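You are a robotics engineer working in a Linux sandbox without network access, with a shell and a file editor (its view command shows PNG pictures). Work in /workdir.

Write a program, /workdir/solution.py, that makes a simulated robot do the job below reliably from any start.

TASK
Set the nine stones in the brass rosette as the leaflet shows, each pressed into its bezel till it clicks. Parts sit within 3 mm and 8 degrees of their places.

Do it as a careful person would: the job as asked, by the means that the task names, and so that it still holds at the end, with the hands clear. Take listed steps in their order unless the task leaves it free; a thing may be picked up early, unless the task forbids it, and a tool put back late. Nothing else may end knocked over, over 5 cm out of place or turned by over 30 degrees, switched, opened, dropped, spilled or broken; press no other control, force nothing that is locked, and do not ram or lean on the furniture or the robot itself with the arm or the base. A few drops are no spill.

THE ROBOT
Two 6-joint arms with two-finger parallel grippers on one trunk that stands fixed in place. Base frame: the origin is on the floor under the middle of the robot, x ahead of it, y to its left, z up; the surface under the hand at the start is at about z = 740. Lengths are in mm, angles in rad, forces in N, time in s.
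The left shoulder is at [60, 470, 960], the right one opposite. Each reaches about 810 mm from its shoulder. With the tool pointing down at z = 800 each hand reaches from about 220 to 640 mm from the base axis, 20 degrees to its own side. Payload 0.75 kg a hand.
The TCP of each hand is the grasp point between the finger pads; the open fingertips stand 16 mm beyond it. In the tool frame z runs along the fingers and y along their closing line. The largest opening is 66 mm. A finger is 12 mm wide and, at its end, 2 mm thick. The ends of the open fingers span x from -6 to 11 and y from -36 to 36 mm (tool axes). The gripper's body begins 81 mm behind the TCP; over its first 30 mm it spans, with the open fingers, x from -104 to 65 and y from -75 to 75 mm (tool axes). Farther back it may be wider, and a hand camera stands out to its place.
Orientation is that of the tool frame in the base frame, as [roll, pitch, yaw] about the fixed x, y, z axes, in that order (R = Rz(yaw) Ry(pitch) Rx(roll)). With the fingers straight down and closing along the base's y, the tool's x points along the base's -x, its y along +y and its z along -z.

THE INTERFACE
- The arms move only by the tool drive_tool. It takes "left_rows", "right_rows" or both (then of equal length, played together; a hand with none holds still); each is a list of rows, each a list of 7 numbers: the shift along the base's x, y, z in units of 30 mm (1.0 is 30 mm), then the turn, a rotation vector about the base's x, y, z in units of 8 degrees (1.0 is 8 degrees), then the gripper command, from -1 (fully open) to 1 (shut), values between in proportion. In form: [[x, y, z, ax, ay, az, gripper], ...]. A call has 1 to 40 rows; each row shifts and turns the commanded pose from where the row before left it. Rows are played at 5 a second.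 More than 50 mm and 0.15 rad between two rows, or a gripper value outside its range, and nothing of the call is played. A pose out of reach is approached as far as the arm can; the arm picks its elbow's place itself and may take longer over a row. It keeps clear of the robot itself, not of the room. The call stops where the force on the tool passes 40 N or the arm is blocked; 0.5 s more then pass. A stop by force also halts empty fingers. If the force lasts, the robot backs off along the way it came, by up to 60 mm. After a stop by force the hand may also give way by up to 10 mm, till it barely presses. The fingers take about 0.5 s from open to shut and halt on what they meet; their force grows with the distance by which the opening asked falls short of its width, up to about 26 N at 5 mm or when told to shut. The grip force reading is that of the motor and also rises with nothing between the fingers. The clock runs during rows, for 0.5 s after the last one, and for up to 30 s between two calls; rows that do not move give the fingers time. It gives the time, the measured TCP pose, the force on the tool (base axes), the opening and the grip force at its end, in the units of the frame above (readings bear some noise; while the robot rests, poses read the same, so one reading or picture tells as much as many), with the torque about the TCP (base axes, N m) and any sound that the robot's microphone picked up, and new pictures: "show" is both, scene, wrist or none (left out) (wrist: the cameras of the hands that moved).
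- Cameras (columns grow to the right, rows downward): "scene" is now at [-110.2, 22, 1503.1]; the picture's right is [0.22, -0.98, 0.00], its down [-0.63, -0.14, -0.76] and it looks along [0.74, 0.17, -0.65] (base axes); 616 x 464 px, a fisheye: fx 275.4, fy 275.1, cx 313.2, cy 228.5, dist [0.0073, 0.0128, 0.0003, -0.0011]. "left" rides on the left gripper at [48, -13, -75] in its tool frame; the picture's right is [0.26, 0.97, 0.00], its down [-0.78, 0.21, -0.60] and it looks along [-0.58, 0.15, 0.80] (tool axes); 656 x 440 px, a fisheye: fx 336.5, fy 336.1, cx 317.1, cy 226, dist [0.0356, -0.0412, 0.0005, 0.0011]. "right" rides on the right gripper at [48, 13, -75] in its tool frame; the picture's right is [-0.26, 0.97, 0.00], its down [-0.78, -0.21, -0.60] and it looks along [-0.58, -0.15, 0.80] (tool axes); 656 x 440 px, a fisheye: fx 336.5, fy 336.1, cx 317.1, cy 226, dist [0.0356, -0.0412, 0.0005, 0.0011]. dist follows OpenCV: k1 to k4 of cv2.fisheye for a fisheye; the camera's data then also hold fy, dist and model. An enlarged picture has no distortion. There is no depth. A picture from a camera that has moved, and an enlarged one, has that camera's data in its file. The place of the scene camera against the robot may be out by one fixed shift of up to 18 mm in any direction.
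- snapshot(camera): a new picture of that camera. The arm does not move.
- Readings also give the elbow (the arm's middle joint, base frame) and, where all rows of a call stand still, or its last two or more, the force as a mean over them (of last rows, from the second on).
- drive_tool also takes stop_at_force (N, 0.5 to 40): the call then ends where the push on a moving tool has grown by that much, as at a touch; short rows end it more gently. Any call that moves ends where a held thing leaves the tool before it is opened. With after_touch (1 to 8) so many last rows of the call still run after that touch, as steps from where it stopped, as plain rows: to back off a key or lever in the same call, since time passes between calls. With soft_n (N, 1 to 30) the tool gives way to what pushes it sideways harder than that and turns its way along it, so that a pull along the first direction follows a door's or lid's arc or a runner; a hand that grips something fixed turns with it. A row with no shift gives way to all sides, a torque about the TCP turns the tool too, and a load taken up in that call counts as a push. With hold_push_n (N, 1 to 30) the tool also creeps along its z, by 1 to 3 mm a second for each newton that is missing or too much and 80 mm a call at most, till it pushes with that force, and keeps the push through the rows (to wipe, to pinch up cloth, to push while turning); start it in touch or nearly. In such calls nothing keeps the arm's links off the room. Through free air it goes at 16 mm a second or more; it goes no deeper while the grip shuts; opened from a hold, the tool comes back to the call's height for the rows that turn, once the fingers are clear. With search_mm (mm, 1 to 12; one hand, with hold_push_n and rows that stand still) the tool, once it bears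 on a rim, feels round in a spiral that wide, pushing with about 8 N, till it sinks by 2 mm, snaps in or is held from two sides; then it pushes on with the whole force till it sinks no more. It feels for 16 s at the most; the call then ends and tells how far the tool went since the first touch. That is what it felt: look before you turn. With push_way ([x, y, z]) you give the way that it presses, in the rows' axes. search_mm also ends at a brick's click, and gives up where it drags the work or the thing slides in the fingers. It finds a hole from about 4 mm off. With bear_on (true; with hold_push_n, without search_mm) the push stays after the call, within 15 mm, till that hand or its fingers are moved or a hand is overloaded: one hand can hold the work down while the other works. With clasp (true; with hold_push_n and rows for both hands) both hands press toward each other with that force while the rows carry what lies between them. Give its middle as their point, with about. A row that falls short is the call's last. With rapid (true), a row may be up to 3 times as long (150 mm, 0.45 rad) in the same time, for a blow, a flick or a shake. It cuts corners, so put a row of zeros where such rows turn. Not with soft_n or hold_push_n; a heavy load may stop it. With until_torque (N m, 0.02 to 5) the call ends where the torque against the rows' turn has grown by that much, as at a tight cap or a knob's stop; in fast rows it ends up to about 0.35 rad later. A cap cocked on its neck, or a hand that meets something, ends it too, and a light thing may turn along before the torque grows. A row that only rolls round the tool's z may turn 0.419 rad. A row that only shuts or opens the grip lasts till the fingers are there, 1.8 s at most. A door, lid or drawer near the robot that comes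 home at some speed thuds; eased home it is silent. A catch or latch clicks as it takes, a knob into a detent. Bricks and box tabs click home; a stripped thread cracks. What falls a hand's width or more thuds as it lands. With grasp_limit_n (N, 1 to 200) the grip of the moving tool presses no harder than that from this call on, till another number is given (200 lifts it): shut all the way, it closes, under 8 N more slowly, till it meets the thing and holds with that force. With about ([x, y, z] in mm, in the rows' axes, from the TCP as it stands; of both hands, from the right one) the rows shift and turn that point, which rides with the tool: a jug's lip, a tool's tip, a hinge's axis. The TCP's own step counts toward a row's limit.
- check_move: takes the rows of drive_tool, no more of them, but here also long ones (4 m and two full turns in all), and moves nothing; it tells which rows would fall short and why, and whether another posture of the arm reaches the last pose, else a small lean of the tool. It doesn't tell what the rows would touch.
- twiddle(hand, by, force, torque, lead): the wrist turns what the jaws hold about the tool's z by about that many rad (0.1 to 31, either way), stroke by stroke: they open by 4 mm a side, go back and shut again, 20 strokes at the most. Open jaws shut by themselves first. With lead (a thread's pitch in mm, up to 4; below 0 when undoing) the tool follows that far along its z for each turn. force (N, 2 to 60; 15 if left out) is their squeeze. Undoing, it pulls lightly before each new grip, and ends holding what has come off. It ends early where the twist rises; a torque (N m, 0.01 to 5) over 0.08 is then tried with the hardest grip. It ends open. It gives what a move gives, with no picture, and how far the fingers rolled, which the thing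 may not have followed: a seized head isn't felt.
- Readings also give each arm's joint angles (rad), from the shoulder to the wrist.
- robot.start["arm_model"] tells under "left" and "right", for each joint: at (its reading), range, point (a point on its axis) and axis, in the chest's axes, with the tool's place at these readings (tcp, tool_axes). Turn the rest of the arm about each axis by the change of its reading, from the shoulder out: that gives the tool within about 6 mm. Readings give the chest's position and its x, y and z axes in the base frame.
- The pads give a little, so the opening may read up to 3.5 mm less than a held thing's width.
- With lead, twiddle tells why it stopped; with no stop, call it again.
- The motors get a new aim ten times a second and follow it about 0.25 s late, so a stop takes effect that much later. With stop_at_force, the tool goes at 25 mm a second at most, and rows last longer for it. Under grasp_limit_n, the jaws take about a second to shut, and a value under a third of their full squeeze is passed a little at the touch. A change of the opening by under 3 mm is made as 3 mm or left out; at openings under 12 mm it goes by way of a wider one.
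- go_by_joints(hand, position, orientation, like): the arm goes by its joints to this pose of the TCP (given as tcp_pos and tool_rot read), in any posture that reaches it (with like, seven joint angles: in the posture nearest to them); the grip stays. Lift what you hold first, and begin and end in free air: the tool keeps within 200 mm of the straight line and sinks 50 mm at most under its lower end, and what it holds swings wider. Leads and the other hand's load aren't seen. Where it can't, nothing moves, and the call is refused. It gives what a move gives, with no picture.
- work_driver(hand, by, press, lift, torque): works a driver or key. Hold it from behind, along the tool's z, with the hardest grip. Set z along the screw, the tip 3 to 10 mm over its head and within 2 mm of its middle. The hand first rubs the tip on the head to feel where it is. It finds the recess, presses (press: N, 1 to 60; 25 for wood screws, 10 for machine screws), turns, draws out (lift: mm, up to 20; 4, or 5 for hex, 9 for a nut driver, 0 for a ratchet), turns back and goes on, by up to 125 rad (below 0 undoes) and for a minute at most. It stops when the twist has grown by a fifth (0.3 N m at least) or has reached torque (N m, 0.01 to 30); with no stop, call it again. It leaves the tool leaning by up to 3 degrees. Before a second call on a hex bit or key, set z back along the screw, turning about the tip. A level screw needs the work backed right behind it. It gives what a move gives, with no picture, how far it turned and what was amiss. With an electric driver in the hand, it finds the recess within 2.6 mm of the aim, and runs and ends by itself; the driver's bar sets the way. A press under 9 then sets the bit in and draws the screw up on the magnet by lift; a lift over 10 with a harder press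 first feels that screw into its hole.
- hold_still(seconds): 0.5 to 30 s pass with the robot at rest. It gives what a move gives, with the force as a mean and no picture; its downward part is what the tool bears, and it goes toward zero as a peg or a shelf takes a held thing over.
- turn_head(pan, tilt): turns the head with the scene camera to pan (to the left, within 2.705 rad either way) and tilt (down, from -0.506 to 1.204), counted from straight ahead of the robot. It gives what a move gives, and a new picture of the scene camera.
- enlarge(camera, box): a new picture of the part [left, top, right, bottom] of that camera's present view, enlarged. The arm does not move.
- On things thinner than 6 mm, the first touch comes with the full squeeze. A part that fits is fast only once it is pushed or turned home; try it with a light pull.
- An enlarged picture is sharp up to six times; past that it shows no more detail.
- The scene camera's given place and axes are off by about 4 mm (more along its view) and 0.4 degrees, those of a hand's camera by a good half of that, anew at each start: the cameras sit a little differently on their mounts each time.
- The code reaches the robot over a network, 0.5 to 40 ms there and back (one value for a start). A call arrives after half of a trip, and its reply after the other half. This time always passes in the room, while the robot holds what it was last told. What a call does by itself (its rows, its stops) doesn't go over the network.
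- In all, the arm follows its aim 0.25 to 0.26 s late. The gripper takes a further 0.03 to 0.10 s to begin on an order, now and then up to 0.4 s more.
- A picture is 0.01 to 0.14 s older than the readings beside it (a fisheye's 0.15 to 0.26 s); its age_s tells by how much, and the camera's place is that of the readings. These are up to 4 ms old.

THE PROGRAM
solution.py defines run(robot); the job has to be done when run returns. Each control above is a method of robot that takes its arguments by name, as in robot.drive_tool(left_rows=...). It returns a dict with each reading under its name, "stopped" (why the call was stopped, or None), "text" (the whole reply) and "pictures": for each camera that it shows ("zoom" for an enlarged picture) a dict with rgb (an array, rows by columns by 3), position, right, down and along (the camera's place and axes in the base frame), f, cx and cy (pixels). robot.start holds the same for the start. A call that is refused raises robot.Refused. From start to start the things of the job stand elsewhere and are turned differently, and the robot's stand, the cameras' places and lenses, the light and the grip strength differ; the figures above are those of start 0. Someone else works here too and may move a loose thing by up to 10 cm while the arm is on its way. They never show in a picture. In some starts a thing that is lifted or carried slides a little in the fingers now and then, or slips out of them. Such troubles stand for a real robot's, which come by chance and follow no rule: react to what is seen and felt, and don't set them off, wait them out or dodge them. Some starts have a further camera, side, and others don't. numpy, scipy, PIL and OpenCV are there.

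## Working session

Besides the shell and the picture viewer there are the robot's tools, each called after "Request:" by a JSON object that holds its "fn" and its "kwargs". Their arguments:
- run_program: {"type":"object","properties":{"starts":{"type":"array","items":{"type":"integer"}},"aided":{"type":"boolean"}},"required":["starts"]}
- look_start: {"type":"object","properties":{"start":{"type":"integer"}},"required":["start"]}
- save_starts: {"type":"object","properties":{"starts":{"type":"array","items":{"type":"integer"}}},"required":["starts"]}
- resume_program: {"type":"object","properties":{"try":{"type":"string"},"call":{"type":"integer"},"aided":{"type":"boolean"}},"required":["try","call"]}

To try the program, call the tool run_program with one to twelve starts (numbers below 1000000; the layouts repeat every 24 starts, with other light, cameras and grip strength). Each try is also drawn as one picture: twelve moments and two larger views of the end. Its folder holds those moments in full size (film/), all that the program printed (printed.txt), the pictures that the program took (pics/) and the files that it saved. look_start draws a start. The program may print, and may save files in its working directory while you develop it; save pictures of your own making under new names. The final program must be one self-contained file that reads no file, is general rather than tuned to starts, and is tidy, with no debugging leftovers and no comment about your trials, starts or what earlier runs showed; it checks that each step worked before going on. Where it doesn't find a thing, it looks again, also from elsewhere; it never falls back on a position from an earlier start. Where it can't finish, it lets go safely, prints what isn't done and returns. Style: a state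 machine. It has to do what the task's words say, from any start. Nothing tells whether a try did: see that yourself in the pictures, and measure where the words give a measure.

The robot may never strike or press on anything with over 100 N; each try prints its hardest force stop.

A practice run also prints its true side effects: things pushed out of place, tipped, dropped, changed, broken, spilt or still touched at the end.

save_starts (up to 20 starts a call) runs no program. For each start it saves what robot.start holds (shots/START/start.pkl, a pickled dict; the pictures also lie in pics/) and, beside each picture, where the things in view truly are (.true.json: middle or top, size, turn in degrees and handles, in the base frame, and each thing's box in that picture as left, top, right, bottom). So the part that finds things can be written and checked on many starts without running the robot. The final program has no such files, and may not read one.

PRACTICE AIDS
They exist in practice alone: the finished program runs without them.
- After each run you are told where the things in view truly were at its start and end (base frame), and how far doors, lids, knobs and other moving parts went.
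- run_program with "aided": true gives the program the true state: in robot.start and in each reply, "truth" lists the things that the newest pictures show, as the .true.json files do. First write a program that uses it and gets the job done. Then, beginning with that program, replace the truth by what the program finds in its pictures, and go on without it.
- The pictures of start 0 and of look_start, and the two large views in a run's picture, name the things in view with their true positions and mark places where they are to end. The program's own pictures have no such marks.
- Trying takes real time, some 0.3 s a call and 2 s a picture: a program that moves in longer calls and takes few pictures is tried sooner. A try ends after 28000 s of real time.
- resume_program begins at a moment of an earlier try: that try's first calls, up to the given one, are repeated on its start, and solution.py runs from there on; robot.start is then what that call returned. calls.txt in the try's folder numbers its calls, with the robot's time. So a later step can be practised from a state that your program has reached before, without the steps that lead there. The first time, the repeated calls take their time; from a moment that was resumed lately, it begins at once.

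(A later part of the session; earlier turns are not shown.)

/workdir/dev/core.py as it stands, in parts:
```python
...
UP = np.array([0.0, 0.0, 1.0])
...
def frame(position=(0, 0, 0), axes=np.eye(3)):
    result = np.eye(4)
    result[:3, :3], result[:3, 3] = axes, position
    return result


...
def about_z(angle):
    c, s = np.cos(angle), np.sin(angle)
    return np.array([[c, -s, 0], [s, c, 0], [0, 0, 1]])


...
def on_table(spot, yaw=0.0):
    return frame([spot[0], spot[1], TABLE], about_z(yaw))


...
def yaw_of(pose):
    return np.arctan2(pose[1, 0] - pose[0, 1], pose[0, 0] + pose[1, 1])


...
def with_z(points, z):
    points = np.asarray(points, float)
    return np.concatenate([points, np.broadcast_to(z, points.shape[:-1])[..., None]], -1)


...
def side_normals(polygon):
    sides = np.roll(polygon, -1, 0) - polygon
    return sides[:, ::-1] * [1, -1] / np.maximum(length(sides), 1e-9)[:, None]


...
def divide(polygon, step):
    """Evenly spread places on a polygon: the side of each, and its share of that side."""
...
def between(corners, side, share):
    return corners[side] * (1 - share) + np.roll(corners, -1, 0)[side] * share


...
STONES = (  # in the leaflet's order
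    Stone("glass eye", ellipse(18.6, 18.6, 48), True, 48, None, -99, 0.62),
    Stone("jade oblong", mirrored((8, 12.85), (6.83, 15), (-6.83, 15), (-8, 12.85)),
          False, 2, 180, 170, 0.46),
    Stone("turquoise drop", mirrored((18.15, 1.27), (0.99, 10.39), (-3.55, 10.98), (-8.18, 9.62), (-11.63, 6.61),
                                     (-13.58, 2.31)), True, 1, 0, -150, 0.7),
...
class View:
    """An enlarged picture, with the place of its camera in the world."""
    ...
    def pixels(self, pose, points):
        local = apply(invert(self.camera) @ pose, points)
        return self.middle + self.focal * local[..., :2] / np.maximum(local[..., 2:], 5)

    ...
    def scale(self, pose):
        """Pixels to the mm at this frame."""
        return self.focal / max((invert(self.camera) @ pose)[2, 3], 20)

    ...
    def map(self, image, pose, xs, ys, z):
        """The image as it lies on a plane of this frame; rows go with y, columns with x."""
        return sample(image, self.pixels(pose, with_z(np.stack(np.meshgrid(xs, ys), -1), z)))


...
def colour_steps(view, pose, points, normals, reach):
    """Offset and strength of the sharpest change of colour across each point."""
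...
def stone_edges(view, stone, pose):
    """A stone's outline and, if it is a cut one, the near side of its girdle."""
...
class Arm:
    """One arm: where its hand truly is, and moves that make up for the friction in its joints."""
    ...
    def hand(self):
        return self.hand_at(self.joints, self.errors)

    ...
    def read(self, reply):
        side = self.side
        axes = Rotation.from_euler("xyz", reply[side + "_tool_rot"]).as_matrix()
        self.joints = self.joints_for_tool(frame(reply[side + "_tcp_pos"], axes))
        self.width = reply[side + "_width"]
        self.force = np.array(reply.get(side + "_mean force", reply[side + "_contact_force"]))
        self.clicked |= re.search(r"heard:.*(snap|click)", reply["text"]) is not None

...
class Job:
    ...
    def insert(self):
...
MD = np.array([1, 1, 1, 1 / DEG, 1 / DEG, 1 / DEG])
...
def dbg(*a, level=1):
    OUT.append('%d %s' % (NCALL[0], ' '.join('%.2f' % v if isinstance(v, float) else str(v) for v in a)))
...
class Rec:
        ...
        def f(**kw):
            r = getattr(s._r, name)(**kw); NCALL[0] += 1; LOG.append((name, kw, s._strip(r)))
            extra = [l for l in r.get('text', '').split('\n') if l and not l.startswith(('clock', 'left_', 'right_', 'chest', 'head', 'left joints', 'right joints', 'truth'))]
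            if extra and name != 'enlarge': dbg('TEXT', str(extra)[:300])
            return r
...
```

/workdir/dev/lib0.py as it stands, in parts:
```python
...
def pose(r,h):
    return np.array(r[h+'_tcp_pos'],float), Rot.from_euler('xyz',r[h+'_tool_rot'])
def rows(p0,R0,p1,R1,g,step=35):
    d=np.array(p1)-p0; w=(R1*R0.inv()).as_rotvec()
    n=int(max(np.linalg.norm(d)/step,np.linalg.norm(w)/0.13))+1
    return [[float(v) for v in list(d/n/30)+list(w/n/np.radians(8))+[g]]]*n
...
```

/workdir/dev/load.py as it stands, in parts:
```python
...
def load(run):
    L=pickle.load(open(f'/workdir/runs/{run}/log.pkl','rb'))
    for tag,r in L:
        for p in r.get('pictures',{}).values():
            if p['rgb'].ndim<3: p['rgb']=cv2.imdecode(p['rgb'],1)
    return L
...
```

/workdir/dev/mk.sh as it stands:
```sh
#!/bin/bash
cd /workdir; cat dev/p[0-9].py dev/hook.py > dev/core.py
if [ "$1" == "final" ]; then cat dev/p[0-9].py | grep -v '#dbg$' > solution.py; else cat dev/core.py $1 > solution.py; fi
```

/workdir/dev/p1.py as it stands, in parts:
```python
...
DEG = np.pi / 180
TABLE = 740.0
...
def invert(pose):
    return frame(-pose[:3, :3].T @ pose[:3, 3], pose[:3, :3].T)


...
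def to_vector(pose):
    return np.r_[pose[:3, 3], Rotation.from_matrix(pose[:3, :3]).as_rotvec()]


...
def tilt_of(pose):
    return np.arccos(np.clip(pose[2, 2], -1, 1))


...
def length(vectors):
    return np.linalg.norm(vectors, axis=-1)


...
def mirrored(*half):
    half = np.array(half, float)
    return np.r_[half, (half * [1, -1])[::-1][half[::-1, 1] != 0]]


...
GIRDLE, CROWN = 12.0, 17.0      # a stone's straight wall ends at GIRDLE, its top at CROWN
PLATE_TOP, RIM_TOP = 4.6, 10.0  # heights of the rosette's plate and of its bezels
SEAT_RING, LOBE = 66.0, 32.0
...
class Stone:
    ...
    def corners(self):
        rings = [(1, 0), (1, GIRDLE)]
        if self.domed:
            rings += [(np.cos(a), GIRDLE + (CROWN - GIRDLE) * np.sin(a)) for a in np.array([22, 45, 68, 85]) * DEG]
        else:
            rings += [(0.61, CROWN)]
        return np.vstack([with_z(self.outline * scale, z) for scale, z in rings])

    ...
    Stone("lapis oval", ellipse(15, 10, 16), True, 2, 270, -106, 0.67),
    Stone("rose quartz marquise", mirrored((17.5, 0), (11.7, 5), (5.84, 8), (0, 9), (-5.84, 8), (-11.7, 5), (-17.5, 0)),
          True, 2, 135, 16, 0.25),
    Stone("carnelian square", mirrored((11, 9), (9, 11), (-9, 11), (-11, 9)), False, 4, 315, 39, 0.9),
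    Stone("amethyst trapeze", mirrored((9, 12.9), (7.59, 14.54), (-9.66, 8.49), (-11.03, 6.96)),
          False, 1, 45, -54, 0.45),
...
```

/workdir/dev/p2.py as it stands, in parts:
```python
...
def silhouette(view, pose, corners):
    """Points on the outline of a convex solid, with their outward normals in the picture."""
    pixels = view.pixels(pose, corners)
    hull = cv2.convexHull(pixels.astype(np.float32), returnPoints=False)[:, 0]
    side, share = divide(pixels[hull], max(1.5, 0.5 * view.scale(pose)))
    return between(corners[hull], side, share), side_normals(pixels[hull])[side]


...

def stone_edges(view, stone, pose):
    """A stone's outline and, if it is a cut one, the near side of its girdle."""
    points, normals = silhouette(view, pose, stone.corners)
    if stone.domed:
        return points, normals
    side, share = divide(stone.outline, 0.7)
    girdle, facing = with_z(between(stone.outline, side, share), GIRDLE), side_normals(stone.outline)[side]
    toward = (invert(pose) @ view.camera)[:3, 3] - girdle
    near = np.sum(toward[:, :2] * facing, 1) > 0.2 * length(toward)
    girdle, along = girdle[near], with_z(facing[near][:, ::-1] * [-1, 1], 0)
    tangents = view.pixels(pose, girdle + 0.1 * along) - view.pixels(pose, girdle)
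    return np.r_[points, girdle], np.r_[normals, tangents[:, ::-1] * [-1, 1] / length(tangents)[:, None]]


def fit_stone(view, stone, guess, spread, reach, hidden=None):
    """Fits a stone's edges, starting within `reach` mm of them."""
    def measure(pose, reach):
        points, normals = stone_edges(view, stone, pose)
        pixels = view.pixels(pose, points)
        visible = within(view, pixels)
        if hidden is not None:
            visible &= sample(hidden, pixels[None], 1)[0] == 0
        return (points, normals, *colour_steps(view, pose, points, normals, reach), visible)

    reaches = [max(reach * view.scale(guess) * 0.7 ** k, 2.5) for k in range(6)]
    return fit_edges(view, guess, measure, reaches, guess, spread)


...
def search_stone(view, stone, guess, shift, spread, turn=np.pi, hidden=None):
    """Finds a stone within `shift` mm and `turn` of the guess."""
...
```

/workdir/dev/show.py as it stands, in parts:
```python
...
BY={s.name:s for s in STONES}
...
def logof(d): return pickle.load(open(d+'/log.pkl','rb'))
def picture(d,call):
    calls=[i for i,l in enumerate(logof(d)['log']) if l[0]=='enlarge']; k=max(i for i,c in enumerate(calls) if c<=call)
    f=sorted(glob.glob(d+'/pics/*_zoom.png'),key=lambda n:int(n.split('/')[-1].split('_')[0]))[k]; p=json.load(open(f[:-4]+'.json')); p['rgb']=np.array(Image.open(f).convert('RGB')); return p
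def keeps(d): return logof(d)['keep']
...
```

View /workdir/pics/show.png

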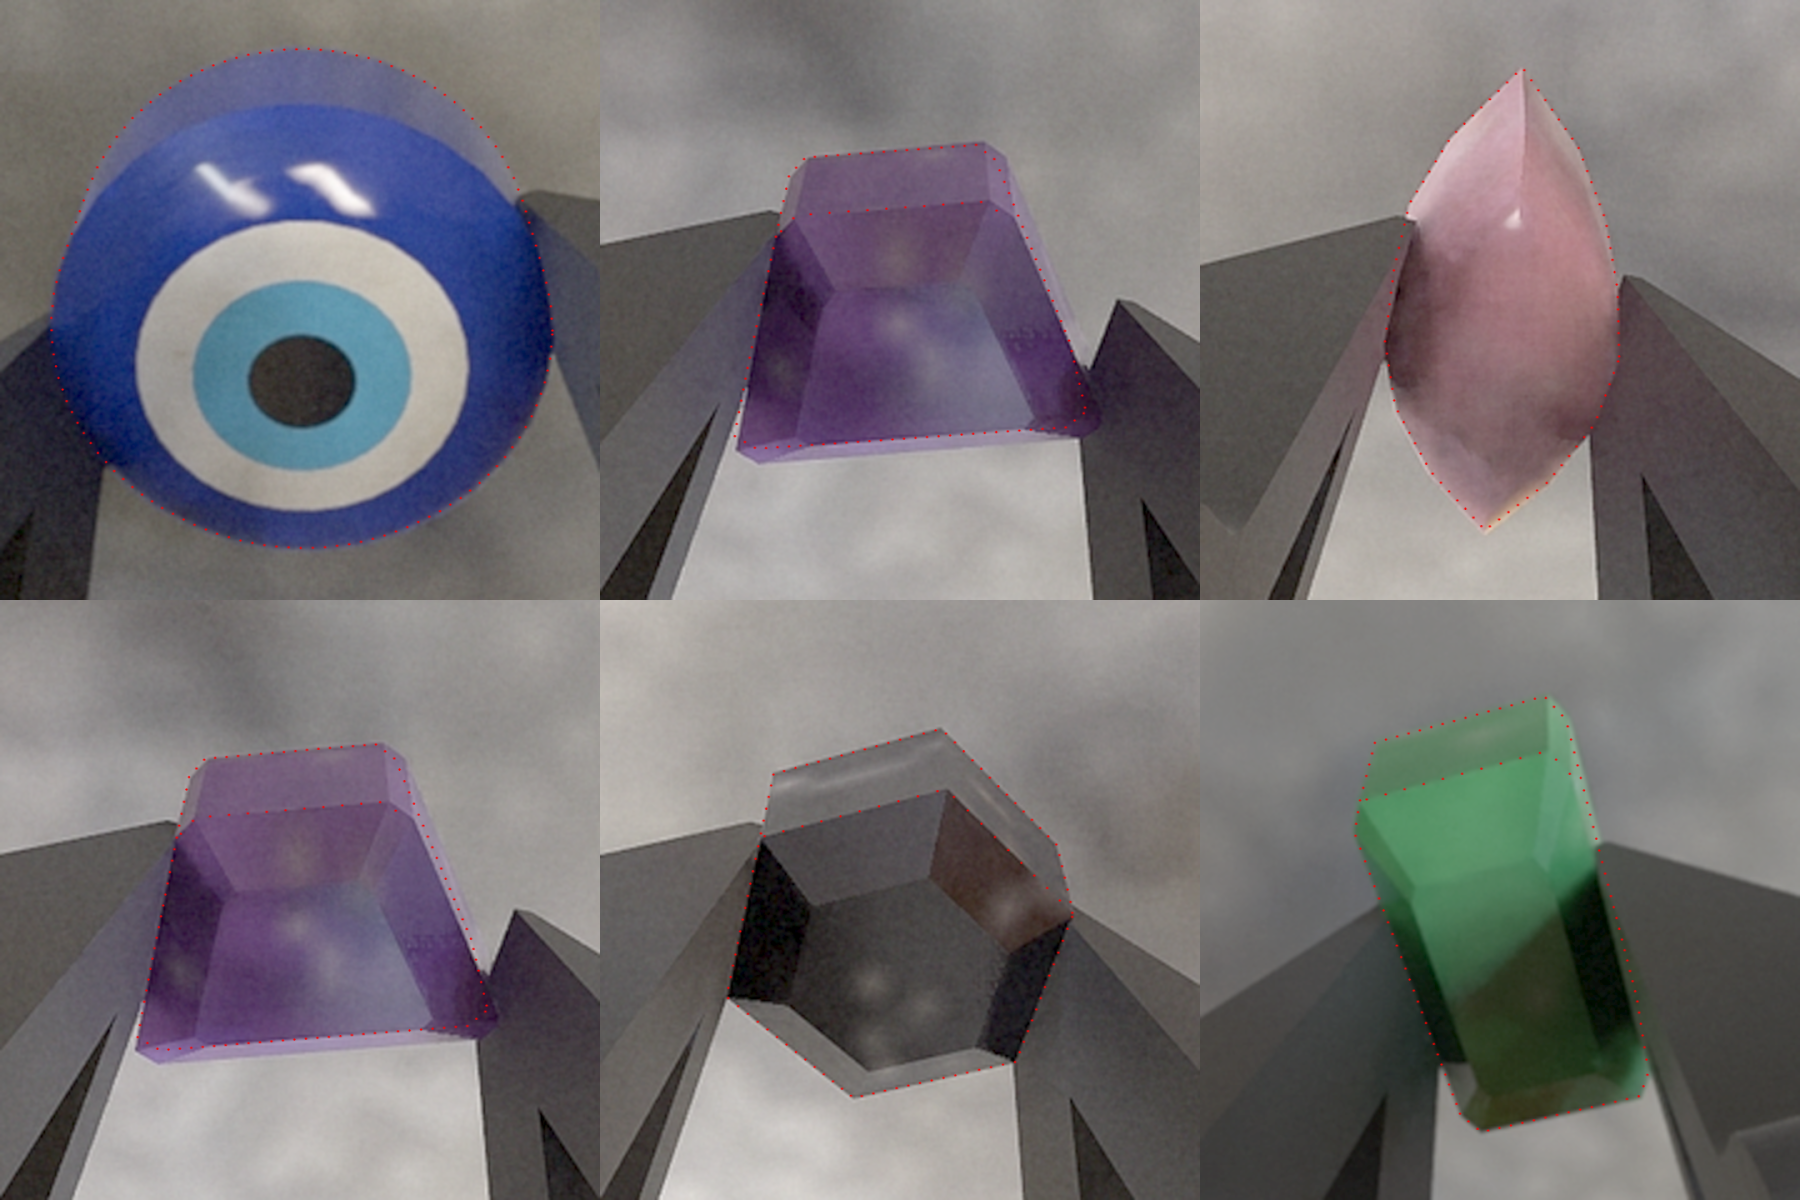

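```bash
cd /workdir; cat > dev/t8.py <<'EOF'
import sys; sys.path.insert(0,'dev')
from show import *
class R: start={h+k:v for h in('left','right') for k,v in {'_tool_rot':[3.14,0,3.14],'_tcp_pos':[300,-100,1000],'_width':66,'_contact_force':[0,0,0]}.items()}|{'text':''}
for d in sys.argv[1:]:
    G=logof(d); L=G['log']; T=G['trace']; D=open(d+'/dbg.txt').read().split('\n'); K=G['keep']; out={}
    for i,l in enumerate(D):
        w=l.split()
        if ' take ' in l: side=w[2]; a=Arm(R,side); c0=int(w[0])
        if ' gripped ' in l and ' of ' in l:
            g=int(w[0]); a.read(L[g-1][2]); a.errors=[t for t in T if t['side']==side and t['call']<=g][-1]['errors']; H=a.hand
            ks=[k for k in K if k['kind']=='stone' and c0<k['call']<g]; kh=[k for k in K if k['kind']=='held' and g<k['call']<=g+2]
            if kh: out.setdefault(kh[0]['stone'][:5],[]).append('%s%s(%.1f %.1f | %.1f)'%(side[0],'*' if tilt_of(H)>.1 else '',ks[0]['pose'][2,3]-TABLE,ks[1]['pose'][2,3]-TABLE,(H@invert(kh[0]['hand'])@kh[0]['pose'])[2,3]-TABLE))
    print(d); [print('  ',k,*v) for k,v in out.items()]
EOF
python dev/t8.py runs/014_start{0,1,2,3}; python - <<'EOF'
import json,glob
t=json.load(open(glob.glob('/workdir/shots/0/pics/*scene.true.json')[0])); t=t if isinstance(t,list) else t.get('things',t)
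for x in t: print(x['name'],x.get('size'), x.get('middle'))
EOF
```

```text
runs/014_start0
   jade  l(1.0 0.7 | 1.7) l(1.0 0.7 | 1.0)
   carne l(1.2 0.4 | 0.7) l(1.7 1.3 | 1.6)
   glass l(1.6 1.2 | 1.3)
   turqu r(1.7 0.7 | -1.4) l(2.3 2.7 | 1.4)
   onyx  l*(1.0 0.6 | -0.4) l(0.2 0.4 | 0.4)
   lapis r(-1.2 -0.3 | -0.5) l(-0.6 0.7 | -0.6)
   rose  r(2.4 1.6 | -0.0) l(3.3 3.2 | 1.5)
   ameth r*(2.6 1.5 | -0.6) l(2.4 2.4 | -2.5) l(2.5 2.5 | -2.3)
   citri l(1.6 1.2 | 1.1)
runs/014_start1
   citri l(2.0 -0.4 | -0.6) l(2.2 1.4 | 0.6) l(1.8 1.6 | 0.9) l(2.0 1.5 | 1.2) l(2.1 1.6 | 0.8) l(1.9 1.4 | 0.9)
   glass l*(3.9 1.4 | -0.3) l(0.4 0.5 | -0.4) l(0.8 0.2 | 0.5)
   jade  r(2.2 -0.0 | 1.2) l(1.6 1.6 | 1.6)
   turqu l(1.8 0.8 | -1.1)
   onyx  l(-0.7 -0.8 | -0.4)
   lapis l(-1.9 0.6 | 0.3)
   rose  r(1.4 0.2 | 1.1) l(2.9 2.4 | -0.3)
   carne r*(1.4 1.3 | 1.5) l(1.5 1.5 | 2.2) l(1.3 1.7 | 1.9)
   ameth r*(2.1 1.5 | -1.3) l(2.4 2.0 | 1.7)
runs/014_start2
   glass l*(2.1 1.3 | 2.8) r(2.9 2.8 | 3.1) r(2.9 2.8 | 2.8) r(2.7 2.9 | 3.2) r(2.8 2.2 | 3.7) r(2.7 2.9 | 2.7)
runs/014_start3
   lapis r(-1.0 -1.4 | 0.6)
   carne r(2.1 1.1 | 0.9)
   glass l(2.3 0.5 | 0.8) r(1.7 1.0 | 0.3) r(1.7 1.5 | 1.6)
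   jade  l(1.9 1.1 | 0.7) r(0.9 0.7 | 0.3) r(1.2 1.0 | 0.7) r(1.1 0.9 | 0.5) r(1.2 1.0 | 0.5) r(1.2 1.1 | 0.5)
turquoise drop stone [22.0, 32.0, 17.0] None
carnelian square stone [28.0, 28.0, 17.0] None
lapis oval stone [30.0, 20.0, 17.0] None
citrine triangle stone [27.0, 27.0, 17.0] None
jade oblong stone [30.0, 16.0, 17.0] None
rose quartz marquise stone [25.0, 25.0, 17.0] None
onyx hexagon stone [23.0, 27.0, 17.0] None
amethyst trapeze stone [28.0, 28.0, 17.0] None
glass eye cabochon [37.0, 37.0, 17.0] None
brass rosette [196.0, 216.0, 10.0] None
```

```bash
cd /workdir; cat > dev/t9.py <<'EOF'
import sys; sys.path.insert(0,'dev')
from show import *
class R: start={h+k:v for h in('left','right') for k,v in {'_tool_rot':[3.14,0,3.14],'_tcp_pos':[300,-100,1000],'_width':66,'_contact_force':[0,0,0]}.items()}|{'text':''}
for d in sys.argv[1:]:
    G=logof(d); L=G['log']; T=G['trace']; D=open(d+'/dbg.txt').read().split('\n')
    side=[l.split()[2] for l in D if ' worker ' in l][0]; a=Arm(R,side); out=[]
    for i,l in enumerate(D):
        w=l.split()
        if '== PRESS' in l: out.append('\n %s'%w[3][:5])
        if len(w)>1 and w[1]=='press':
            c=int(w[0]); a.read(L[c][2]); a.errors=[t for t in T if t['side']==side and t['call']<=c][-1]['errors']; v=list(map(float,l.split('[')[1].split(']')[0].split()))
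            out.append(' %s%s:%.1f/%.1f'%('*' if 'True' in l else '',w[2],a.hand[2,3]-TABLE,21.6-v[2]))
    print(d,side,''.join(out))
EOF
python dev/t9.py runs/014_start{0,1,3}
```

```text
runs/014_start0 left 
 glass 12:22.7/23.2 17:22.5/23.0 *22:22.0/22.4 *26:22.0/22.4
 jade *12:22.0/22.1 *17:22.0/22.1
 turqu 12:22.1/22.8 *17:21.8/22.5 *22:21.9/22.6
 onyx *12:21.8/22.1 *17:21.9/22.2
 lapis 12:23.0/23.1 *17:22.3/22.4 *22:22.4/22.5
 rose *12:21.9/22.4 *17:22.0/22.5
 carne 12:22.7/23.0 *17:22.0/22.2 *22:22.0/22.3
 ameth *12:21.4/21.7 *17:21.4/21.7
 citri *12:22.5/22.8 *17:22.5/22.8
runs/014_start1 left 
 glass 12:23.1/23.8 *17:21.9/22.6 *22:21.8/22.4
 jade *12:21.9/21.9 *17:21.8/21.8
 turqu *12:21.6/21.9 *17:21.5/21.8
 onyx *12:21.4/22.0 *17:21.2/21.9
 lapis 12:22.7/22.9 *17:21.9/22.0 *22:21.8/22.0
 rose *12:21.9/22.3 *17:21.7/22.2
 carne *12:21.8/22.4 *17:21.7/22.2
 ameth *12:21.6/22.0 *17:21.5/22.0
runs/014_start3 right 
 glass 12:23.2/23.6 17:23.1/23.6 *22:21.9/22.4 *26:22.0/22.4
```

```bash
cd /workdir; cat > dev/t10.py <<'EOF'
# bundle fit of the stones' shapes on table views, the depth held by the arm's readings
import sys; sys.path.insert(0,'dev')
from show import *
import core
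def views(name):
    out=[]
    for d in sorted(glob.glob('runs/01[34]_*')):
        for k in keeps(d):
            if k['kind']=='stone' and k['stone']==name and k['share']>.8 and k['camera'][2,3]<TABLE+128: out.append((d,k))
    return out[:12]
def lines(st,outline,extra):
    L=[]
    for sc,z in extra:
        side,sh=divide(outline*sc,.7); P=with_z(between(outline*sc,side,sh),z); L.append((P,side_normals(outline)[side]))
    return L
for st in STONES:
    V=views(st.name); rows=[]
    for d,k in V:
        v=View(picture(d,k['call']),k['camera']); pose=k['pose']; cam=v.camera[:3,3]; c=pose[:3,3]+8*UP
        p0=on_table((cam+(c-cam)*(TABLE+8-cam[2])/(c-cam)[2])[:2],yaw_of(pose))
        pts,nor=stone_edges(v,st,p0); off,w=colour_steps(v,p0,pts,nor,4); sc=v.scale(p0)
        rows.append((v,p0,pts,nor,np.sum(v.pixels(p0,pts)*nor,1)+off,w,sc))
    def res(x):
        r=[]
        for i,(v,p0,pts,nor,goal,w,sc) in enumerate(rows):
            e=x[3+4*i:7+4*i]; P=pts*[x[0],x[1],x[2]]
            r+= [w*(np.sum(v.pixels(p0@frame(e[:3],about_z(e[3])),P)*nor,1)-goal),[e[2]*15]]
        return np.concatenate(r)
    s=least_squares(res,np.r_[1,1,1,np.zeros(4*len(rows))],loss='soft_l1',f_scale=.7)
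    r=res(s.x); print('%-22s n=%d scale'%(st.name,len(rows)),np.round(s.x[:3],3).tolist(),'med res %.2f'%np.median(abs(r)),'dz',s.x[5::4])
EOF
python dev/t10.py
```

```text
glass eye              n=12 scale [1.006, 1.009, 1.009] med res 0.21 dz [-0.33 -0.01  2.17  0.3  -1.88 -0.5  -0.47 -0.72  0.03  1.09  1.16  1.23]
jade oblong            n=12 scale [1.007, 1.005, 1.006] med res 0.22 dz [-0.28 -0.05 -0.03 -0.15 -0.44  0.07  0.11  0.01  0.02  0.01  0.04  0.05]
turquoise drop         n=5 scale [1.01, 1.009, 0.985] med res 0.17 dz [-0.22  1.11 -0.03  1.45 -0.03]
onyx hexagon           n=4 scale [0.998, 0.997, 1.035] med res 0.17 dz [ 0.05  0.02 -0.   -0.67]
lapis oval             n=4 scale [1.009, 1.001, 0.974] med res 0.45 dz [-0.04  0.06  0.07 -0.6 ]
rose quartz marquise   n=4 scale [1.019, 1.019, 1.002] med res 0.15 dz [-0.13  0.73 -1.39  0.09]
carnelian square       n=7 scale [1.009, 1.005, 1.018] med res 0.18 dz [-0.46 -0.65  0.02  0.03  0.03  0.08 -0.02]
amethyst trapeze       n=7 scale [1.013, 1.012, 1.029] med res 0.18 dz [ 0.02 -0.2   0.07  0.05 -0.01 -0.11 -0.01]
citrine triangle       n=7 scale [1.007, 1.004, 1.034] med res 0.13 dz [-0.01 -1.25  0.    0.01  0.01  0.02  0.  ]
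```

```bash
cd /workdir; awk '$1>=455 && $1<=500' runs/014_start3/dbg.txt | grep -vE "creep" | cut -c1-170;  python dev/show.py 014_start3 464 471 475 480
```

```text
459 at grip [0.29 0.53 0.01] [0.6 0.6 1.4]
460 gripped 15.00 of 16.00 [-0.46 -0.81  3.19]
462   held 0.94 205 [-0.16  0.3  -0.45 -0.23 -1.43  0.33] in hand [  0.27  -0.42  -6.94  -1.18  -0.81 -89.92] 15.00
462 == INSERT jade oblong
464   held 0.85 189 [-0.51 -0.55  1.16 -0.3   1.57  0.3 ] in hand [ -0.28   0.11  -5.79  -0.19   0.66 -89.63] 15.00
464   rosette 0.86 211 [ 0.57 -0.75 -0.77  0.07  0.07  0.02]
464 learn right before [ 0.57 -0.75 -0.77  0.07  0.07  0.02] after [ 0.5  -0.46 -0.47  0.1   0.04  0.02]
464 OFFSET [-2.32  0.87 26.56 -0.22  1.68  0.14] overhang 2.48 [ 3.08  4.41 -2.94]
471   held 0.81 180 [ 0.05 -0.03  0.03 -0.04 -0.18 -0.21] in hand [ -0.3    0.07  -5.76  -0.36   0.56 -89.83] 15.00
471   rosette 0.73 169 [ 0.2  -0.11 -0.49 -0.01 -0.01 -0.04]
471 OFFSET [ 0.09  1.57 13.95  0.08 -0.11 -0.36] overhang 1.61 [0.8 0.6 1.3]
475   held 0.85 188 [-0.05 -0.    0.07  0.08  0.12  0.06] in hand [ -0.31   0.12  -5.69  -0.2    0.59 -89.78] 15.00
475   rosette 0.75 168 [ 0.03  0.06  0.05 -0.01  0.01 -0.05]
475 OFFSET [ 0.6  -0.5   7.98  0.06  0.2  -0.24] overhang 0.73 [0.7 0.8 1.6]
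481   held 0.76 167 [ 0.   -1.84  2.4  -3.2  -3.52 -0.73] in hand [ -2.12   0.09  -3.27  -5.49   0.33 -90.42] 15.00
481   rosette 0.74 154 [ 0.1   0.17  0.34  0.01 -0.03  0.06]
481 OFFSET [-0.2  -2.02  6.35 -3.05 -3.41 -0.91] overhang 2.09 [ 0.2 -0.4  5.4]
489   held 0.87 193 [-0.16  1.9  -2.25  2.91  3.39  0.7 ] in hand [ -0.37   0.11  -5.64  -0.53   0.72 -89.8 ] 15.00
489   rosette 0.66 144 [-0.16 -0.22 -0.06 -0.02 -0.02  0.11]
489 OFFSET [ 0.43  3.33 11.54  3.28  3.22  0.61] overhang 3.38 [ 0.2 -0.1  1.3]
492   held 0.87 194 [ 0.04  0.05 -0.03  0.16 -0.13 -0.04] in hand [ -0.32   0.07  -5.67  -0.51   0.49 -89.84] 15.00
492   rosette 0.64 131 [-0.3   0.03 -0.56 -0.06 -0.07  0.01]
492 OFFSET [-0.35  1.86  8.36  3.5   3.24  0.79] overhang 1.94 [0.5 0.  1.1]
499   held 0.82 183 [-0.01  0.03 -0.09  0.09  0.15  0.03] in hand [ -0.29   0.08  -5.76  -0.32   0.53 -89.81] 15.00
499   rosette 0.77 178 [0.52 0.25 0.14 0.05 0.01 0.  ]
499 OFFSET [-0.21  0.87 13.33  0.33  0.08 -0.17] overhang 0.89 [0.6 0.  1.8]
```

View /workdir/pics/show.png

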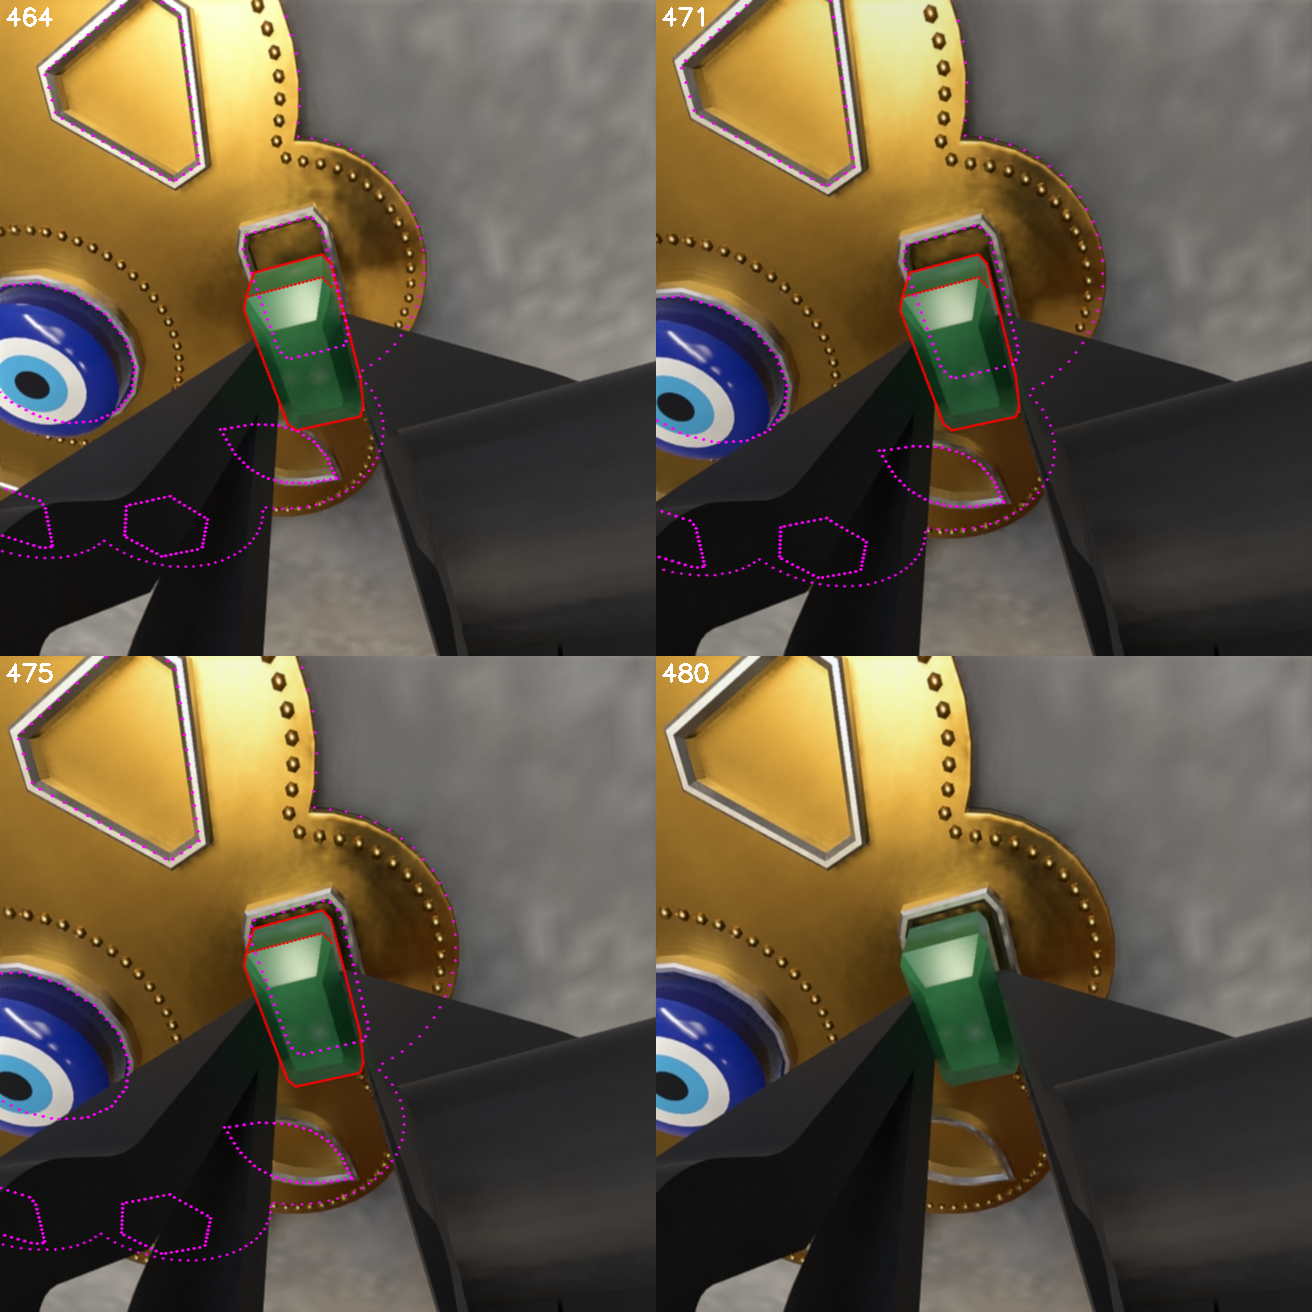

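```bash
cd /workdir; python - <<'EOF'
s=open('dev/p2.py').read()
a=s.index("def stone_edges("); b=s.index("def fit_stone(")
s=s[:a]+'''def stone_edges(view, stone, pose):
    """A stone's outline and, if it is a cut one, the creases round its girdle and its top."""
    points, normals = silhouette(view, pose, stone.corners)
    if stone.domed:
        return points, normals
    side, share = divide(stone.outline, 0.8)
    flat, facing = between(stone.outline, side, share), side_normals(stone.outline)[side]
    girdle, top = with_z(flat, GIRDLE), with_z(flat * TOP_SHARE, CROWN)
    facets = with_z(facing * (CROWN - GIRDLE), (1 - TOP_SHARE) * np.sum(flat * facing, 1))
    toward = (invert(pose) @ view.camera)[:3, 3] - girdle
    shown = np.r_[np.sum(toward[:, :2] * facing, 1) > 0.2 * length(toward),
                  np.sum(toward * facets, 1) > 0.2 * length(toward) * length(facets)]
    creases, along = np.r_[girdle, top][shown], with_z(np.r_[facing, facing][shown][:, ::-1] * [-1, 1], 0)
    tangents = view.pixels(pose, creases + 0.1 * along) - view.pixels(pose, creases)
    return np.r_[points, creases], np.r_[normals, tangents[:, ::-1] * [-1, 1] / length(tangents)[:, None]]


'''+s[b:]
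open('dev/p2.py','w').write(s)
s=open('dev/p1.py').read()
s=s.replace("rings += [(0.61, CROWN)]","rings += [(TOP_SHARE, CROWN)]").replace("PLATE_TOP, RIM_TOP =","TOP_SHARE = 0.61                # size of a cut stone's flat top against its outline\nPLATE_TOP, RIM_TOP =")
s=s.replace("mirrored((17.5, 0), (11.7, 5), (5.84, 8), (0, 9), (-5.84, 8), (-11.7, 5), (-17.5, 0))","mirrored((17.75, 0), (11.85, 5.07), (5.92, 8.11), (0, 9.13), (-5.92, 8.11),\n                                           (-11.85, 5.07), (-17.75, 0))")
s=s.replace("mirrored((9, 12.9), (7.59, 14.54), (-9.66, 8.49), (-11.03, 6.96))","mirrored((9.06, 12.99), (7.64, 14.64), (-9.73, 8.55), (-11.1, 7.01))")
open('dev/p1.py','w').write(s)
EOF
dev/mk.sh; cat > dev/t11.py <<'EOF'
import sys; sys.path.insert(0,'dev')
from show import *
PIN=(3,3,.03,.001,.001,.3)
for d in sys.argv[1:]:
    K=keeps(d); print(d); ref=None; line=''
    for i,k in enumerate(K):
        if k['kind']=='stone': ref=None; last=k
        if k['kind']!='held': continue
        st=BY[k['stone']]; v=View(picture(d,k['call']),k['camera'])
        if ref is None:
            if line: print(line)
            g=k['guess']@frame([0,0,TABLE-last['pose'][2,3]]); f=search_stone(v,st,g,5,PIN,turn=20*DEG); ref=invert(k['hand'])@f.pose; n=0
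            line='%4d %s %.2f %s:'%(k['call'],st.name[:5],f.share,np.round((invert(k['hand'])@f.pose)[:3,3],1))
        elif n<3:
            n+=1; g=k['hand']@ref; f=fit_stone(v,st,g,PIN,.8); e=to_vector(invert(g)@f.pose)*MD
            line+='  %.2f d%.2f a%.1f'%(f.share,length(e[:3]),e[5])
    print(line)
EOF
python dev/t11.py runs/014_start{0,1,2,3}
```

```text
runs/014_start0
  39 jade  0.58 [ 0.3  0.3 -7.3]:  0.58 d0.04 a0.2
  76 carne 0.85 [ 0.5  0.2 -6.9]:  0.85 d0.03 a0.0
 154 glass 0.60 [-0.   0.3 -7.9]:  0.55 d0.09 a-1.5  0.56 d0.12 a-1.4  0.58 d0.13 a-1.6
 224 jade  0.58 [ 0.1  0.2 -6.5]:  0.70 d0.09 a-0.2  0.68 d0.12 a-0.1  0.67 d0.14 a0.2
 289 turqu 0.80 [ 0.3  0.6 -6.9]:  0.74 d0.02 a-0.1
 321 turqu 0.82 [ 0.2  1.  -7.9]:  0.84 d0.09 a1.0  0.79 d0.10 a-0.5  0.80 d0.11 a-0.4
 382 onyx  0.71 [-2.6  0.2 -6.7]:  0.73 d0.02 a0.1
 414 onyx  0.82 [ 0.3  0.2 -6.8]:  0.80 d0.02 a-0.1  0.83 d0.03 a-0.1  0.83 d0.04 a-0.0
 470 lapis 0.86 [ 0.3 -0.3 -6.6]:  0.88 d0.04 a0.9
 500 lapis 0.79 [ 1.8  0.8 -7.4]:  0.74 d0.17 a-0.0  0.85 d0.06 a-1.3  0.82 d0.02 a-1.1
 562 rose  0.81 [ 1.7 -0.4 -7.9]:  0.90 d0.10 a0.4
 593 rose  0.90 [ 2.   0.3 -8.9]:  0.64 d0.08 a-0.4  0.60 d0.05 a-0.2  0.64 d0.08 a-0.1
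 650 carne 0.66 [ 1.2  0.3 -7.2]:  0.62 d0.13 a-1.1  0.64 d0.07 a-1.0  0.67 d0.08 a-1.1
 711 ameth 0.52 [-3.1 -3.2 -7.8]:  0.64 d0.60 a3.1
 743 ameth 0.60 [ 1.5 -2.2 -8.4]:  0.57 d0.12 a0.0  0.59 d0.11 a-0.4  0.57 d0.10 a0.2
 870 ameth 0.60 [ 1.1 -2.2 -9.3]:  0.58 d0.13 a0.2  0.60 d0.12 a0.1  0.59 d0.14 a0.2
 967 citri 0.79 [ 0.7  2.7 -7.3]:  0.75 d0.05 a-0.0  0.71 d0.07 a0.1  0.70 d0.11 a-0.0
runs/014_start1
  40 citri 0.84 [-0.3 -2.4 -6.3]:  0.84 d0.05 a-0.0
 139 glass 0.80 [-4.1  0.2 -6.2]:  0.79 d0.03 a0.4
 212 glass 0.90 [ 0.5  0.1 -6.5]:  0.37 d0.88 a-3.5  0.41 d0.82 a0.0  0.51 d1.22 a-1.0
 332 glass 0.95 [ 1.1  0.1 -5.8]:  0.91 d0.21 a-0.7  0.92 d0.24 a-0.7  0.91 d0.25 a-0.6
 434 jade  0.64 [ 1.2 -0.1 -6.7]:  0.65 d0.89 a0.6
 464 jade  0.61 [ 0.6  0.4 -8.1]:  0.56 d0.13 a-0.0  0.59 d0.18 a0.2  0.60 d0.21 a0.1
 532 turqu 0.87 [-0.1  0.9 -6.8]:  0.77 d0.03 a-1.2  0.89 d0.09 a-0.2  0.87 d0.15 a-0.3
 590 onyx  0.82 [ 0.   0.2 -5.2]:  0.80 d0.05 a-0.0  0.83 d0.10 a-0.1  0.77 d0.19 a-0.1
 648 lapis 0.76 [ 1.3  0.4 -7.3]:  0.81 d0.10 a1.4  0.77 d0.24 a0.7  0.84 d0.32 a-1.7
 710 rose  0.89 [ 1.5 -0.2 -6.4]:  0.85 d0.13 a-0.6
 743 rose  0.73 [ 1.7  0.5 -8.5]:  0.78 d0.71 a1.7  0.67 d0.64 a2.3  0.76 d0.70 a2.0
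 803 carne 0.70 [-0.5 -0.4 -7.6]:  0.35 d0.17 a-1.8
 834 carne 0.64 [ 1.8  0.5 -7.7]:  0.69 d0.09 a0.5  0.66 d0.27 a-0.1  0.70 d0.31 a-0.3
 943 carne 0.72 [ 1.5  0.5 -8.4]:  0.69 d0.06 a-0.1  0.65 d0.25 a0.0  0.65 d0.30 a0.1
1047 ameth 0.57 [-1.2  0.5 -6.8]:  0.45 d0.19 a-0.4
1079 ameth 0.82 [ 0.8  1.4 -7.5]:  0.73 d0.08 a-0.3  0.70 d0.21 a-0.3  0.71 d0.21 a-0.1
1189 citri 0.78 [ 0.6  2.7 -7.9]:  0.41 d1.03 a2.5  0.44 d0.69 a0.5  0.68 d1.34 a0.2
1292 citri 0.79 [ 1.7  2.7 -7.5]:  0.73 d0.20 a0.0  0.73 d0.25 a-0.2  0.67 d0.28 a-0.1
1395 citri 0.78 [ 0.6  2.7 -7.6]:  0.74 d0.79 a-0.5  0.76 d0.84 a-0.5  0.80 d0.84 a-0.6
1493 citri 0.80 [ 0.7  2.7 -7.7]:  0.73 d0.16 a-0.3  0.73 d0.26 a-0.2  0.73 d0.27 a-0.4
1593 citri 0.79 [ 1.4  2.8 -8.1]:  0.63 d1.16 a0.4  0.38 d0.48 a1.2  0.71 d1.27 a-0.3
runs/014_start2
 130 glass 0.63 [ 2.3  0.4 -6.6]:  0.26 d0.95 a7.2
 160 glass 0.45 [ 2.7 -0.5 -9.2]:  0.51 d0.45 a-0.2  0.64 d0.51 a0.3  0.55 d0.46 a2.3
 288 glass 0.43 [ 2.1 -0.5 -8.8]:  0.59 d0.31 a1.2  0.49 d0.29 a-1.0  0.52 d0.44 a0.1
 412 glass 0.51 [ 3.1 -0.3 -9.6]:  0.62 d0.19 a2.9  0.57 d0.33 a-1.2  0.52 d0.36 a3.8
 542 glass 0.55 [ 3.1 -0.8 -7.5]:  0.59 d0.09 a-1.1  0.60 d0.25 a0.5  0.53 d0.12 a-1.9
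 675 glass 0.54 [ 2.3 -0.2 -8.9]:  0.54 d0.09 a1.0  0.52 d0.03 a-0.9  0.56 d0.37 a2.4
runs/014_start3
  40 lapis 0.94 [ 0.2 -0.3 -4.8]:  0.96 d0.02 a-0.4
  72 carne 0.71 [ 0.4 -0.3 -7.6]:  0.71 d0.04 a-0.1
 176 glass 0.81 [ 0.6  0.2 -7.2]:  0.88 d0.24 a-0.2
 209 glass 0.99 [ 0.1 -0.1 -7.1]:  0.95 d0.18 a0.4  0.94 d0.18 a0.1  0.94 d0.18 a0.2
 337 glass 0.58 [ 0.5 -0.4 -7.8]:  0.58 d0.35 a-0.3  0.59 d0.39 a0.2  0.54 d0.26 a0.8
 430 jade  0.83 [-0.2  0.1 -7.2]:  0.83 d0.02 a-0.2
 462 jade  0.75 [ 0.4 -0.1 -7.2]:  0.68 d0.21 a0.1  0.71 d0.25 a-0.3  0.67 d0.22 a-0.4
 584 jade  0.75 [ 1.  -0.1 -7.6]:  0.71 d0.27 a-0.4  0.69 d0.29 a-0.7  0.64 d0.26 a-1.0
 706 jade  0.75 [ 0.3 -0.2 -7. ]:  0.67 d0.34 a-0.6  0.65 d0.35 a-0.8  0.59 d0.29 a-1.1
 828 jade  0.69 [ 0.7 -0.2 -6.3]:  0.62 d0.38 a-0.1  0.60 d0.38 a-0.1  0.58 d0.36 a-0.2
 949 jade  0.76 [ 1.1 -0.1 -7.2]:  0.67 d0.26 a0.1  0.69 d0.29 a-0.6  0.64 d0.26 a-0.8
```

```bash
cd /workdir; python - <<'EOF'
import json,glob
for s in range(12):
    S={}
    for f in glob.glob('/workdir/shots/%d/pics/*.true.json'%s):
        t=json.load(open(f)); t=t if isinstance(t,list) else t.get('things',t)
        for x in t: S[x['name'][:5]]=x.get('size')
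    print(s,[S.get(k) for k in('brass','glass','jade ','lapis','turqu')])
EOF
grep -E "learn|fingers|rosette" runs/014_start2/dbg.txt | head -42 | cut -c1-150
```

```text
0 [[196.0, 216.0, 10.0], [37.0, 37.0, 17.0], [30.0, 16.0, 17.0], [30.0, 20.0, 17.0], [22.0, 32.0, 17.0]]
1 [[196.0, 216.0, 10.0], [37.0, 37.0, 17.0], [30.0, 16.0, 17.0], [30.0, 20.0, 17.0], [22.0, 32.0, 17.0]]
2 [[196.0, 216.0, 10.0], [37.0, 37.0, 17.0], [30.0, 16.0, 17.0], [30.0, 20.0, 17.0], [22.0, 32.0, 17.0]]
3 [[196.0, 216.0, 10.0], [37.0, 37.0, 17.0], [30.0, 16.0, 17.0], [30.0, 20.0, 17.0], [22.0, 32.0, 17.0]]
4 [[196.0, 216.0, 10.0], [37.0, 37.0, 17.0], [30.0, 16.0, 17.0], [30.0, 20.0, 17.0], [22.0, 32.0, 17.0]]
5 [[196.0, 216.0, 10.0], [37.0, 37.0, 17.0], [30.0, 16.0, 17.0], [30.0, 20.0, 17.0], [22.0, 32.0, 17.0]]
6 [[196.0, 216.0, 10.0], [37.0, 37.0, 17.0], [30.0, 16.0, 17.0], [30.0, 20.0, 17.0], [22.0, 32.0, 17.0]]
7 [[196.0, 216.0, 10.0], [37.0, 37.0, 17.0], [30.0, 16.0, 17.0], [30.0, 20.0, 17.0], [22.0, 32.0, 17.0]]
8 [[196.0, 216.0, 10.0], [37.0, 37.0, 17.0], [30.0, 16.0, 17.0], [30.0, 20.0, 17.0], [22.0, 32.0, 17.0]]
9 [[196.0, 216.0, 10.0], [37.0, 37.0, 17.0], [30.0, 16.0, 17.0], [30.0, 20.0, 17.0], [22.0, 32.0, 17.0]]
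10 [[196.0, 216.0, 10.0], [37.0, 37.0, 17.0], [30.0, 16.0, 17.0], [30.0, 20.0, 17.0], [22.0, 32.0, 17.0]]
11 [[196.0, 216.0, 10.0], [37.0, 37.0, 17.0], [30.0, 16.0, 17.0], [30.0, 20.0, 17.0], [22.0, 32.0, 17.0]]
5 scene rosette 0.97 [506.89 -59.36 750.82  -0.31   0.27  -0.4 ]
16 fingers right 0.95 [-0.06 -0.94  2.71]
16   rosette 0.88 877 [-0.43 -5.81 -0.42  0.87  3.29 -3.61]
16 learn right before [-0.43 -5.81 -0.42  0.87  3.29 -3.61] after [ 0.03  0.03  0.01 -0.    0.03 -0.02]
18   rosette 0.91 973 [ 1.92  1.06  1.67  0.68 -0.41  0.28]
18 learn right before [ 1.95  1.08  1.68  0.68 -0.37  0.25] after [ 0.16 -0.08 -0.03  0.09 -0.07  0.08]
20   rosette 0.95 1017 [-0.47  0.39 -1.31 -0.12  0.36  0.08]
20 learn right before [-0.31  0.31 -1.34 -0.03  0.28  0.16] after [ 0.17  0.03 -0.27  0.05  0.01  0.02]
22   rosette 0.93 993 [-0.07 -0.29  0.19 -0.06  0.06  0.11]
22 learn right before [ 0.1  -0.26 -0.07 -0.02  0.07  0.12] after [ 0.11 -0.17  0.   -0.01  0.04  0.09]
24   rosette 0.92 959 [-0.67 -0.33  0.69 -0.    0.35 -0.04]
24 learn right before [-0.56 -0.5   0.69 -0.01  0.39  0.05] after [-0.17 -0.2   0.5  -0.    0.31  0.04]
26   rosette 0.82 577 [ 0.02  0.15 -0.44  0.06  0.08 -0.01]
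26 learn right before [ 0.02  0.15 -0.44  0.06  0.08 -0.01] after [ 0.02  0.15 -0.22  0.06  0.05 -0.01]
28   rosette 0.73 450 [-0.35 -0.11  0.08  0.02 -0.   -0.01]
28 learn right before [-0.33  0.04 -0.14  0.08  0.05 -0.02] after [-0.2   0.04 -0.17  0.09  0.07 -0.02]
43   rosette 0.72 353 [ 0.53 -0.83 -0.04  0.03  0.08 -0.07]
53 scene rosette 0.98 [ 434.41 -124.62  739.96    0.      0.     -4.21]
55   rosette 0.83 664 [-0.83 -0.42 -0.02  0.16  0.1  -0.  ]
55 learn right before [-0.83 -0.42 -0.02  0.16  0.1  -0.  ] after [-0.48 -0.24  0.04  0.12  0.05  0.  ]
57   rosette 0.79 486 [ 0.29  0.01 -0.09  0.   -0.12 -0.03]
57 learn right before [-0.19 -0.22 -0.06  0.12 -0.07 -0.03] after [-0.28 -0.23 -0.03  0.16 -0.03 -0.03]
100   rosette 0.74 333 [-0.71 -0.11  0.25 -0.    0.02  0.  ]
107 scene rosette 0.99 [ 423.   -134.21  740.02    0.      0.     -4.29]
109 fingers left 0.83 [ 4.65 -1.8  -2.25]
109   rosette 0.87 921 [ 6.51  1.15 -2.32  1.54 -1.02  1.14]
109 learn left before [ 6.51  1.15 -2.32  1.54 -1.02  1.14] after [-0.   -0.05  0.    0.03 -0.01  0.03]
111   rosette 0.87 921 [ 0.48 -0.23 -0.64  0.09 -0.21 -0.14]
111 learn left before [ 0.47 -0.28 -0.64  0.13 -0.22 -0.11] after [ 0.07 -0.15 -0.09  0.03 -0.07 -0.03]
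113   rosette 0.81 847 [ 0.29  0.41 -0.15 -0.13 -0.13  0.14]
113 learn left before [ 0.36  0.27 -0.23 -0.1  -0.2   0.11] after [ 0.04  0.07 -0.18 -0.06 -0.14  0.03]
115   rosette 0.83 895 [ 0.16 -0.06  0.71  0.08  0.22  0.06]
115 learn left before [0.2  0.01 0.53 0.02 0.08 0.08] after [0.08 0.1  0.2  0.03 0.07 0.06]
117   rosette 0.90 984 [-0.05  0.15  0.24  0.09  0.06 -0.1 ]
117 learn left before [ 0.03  0.26  0.44  0.12  0.12 -0.04] after [ 0.06  0.15  0.32  0.09  0.1  -0.04]
119 learn left before [-0.85 -0.32  2.08  0.36  0.1  -2.2 ] after [-0.57 -0.08  1.64  0.35  0.06 -2.21]
147 learn right before [-1.47 -0.42  2.9  -0.22  0.13  3.21] after [-1.3  -0.19  2.72 -0.2   0.14  3.21]
162   rosette 0.82 429 [ 0.05 -0.06 -0.44  0.08  0.01  0.02]
162 learn right before [ 0.05 -0.06 -0.44  0.08  0.01  0.02] after [ 0.05 -0.04 -0.28  0.08  0.01  0.01]
169   rosette 0.78 352 [-0.4  -0.5  -0.61 -0.02 -0.03 -0.01]
174   rosette 0.72 300 [-0.19  0.08  0.05 -0.04 -0.01 -0.01]
179   rosette 0.74 283 [ 0.77  0.64  0.54  0.04 -0.04 -0.  ]
```

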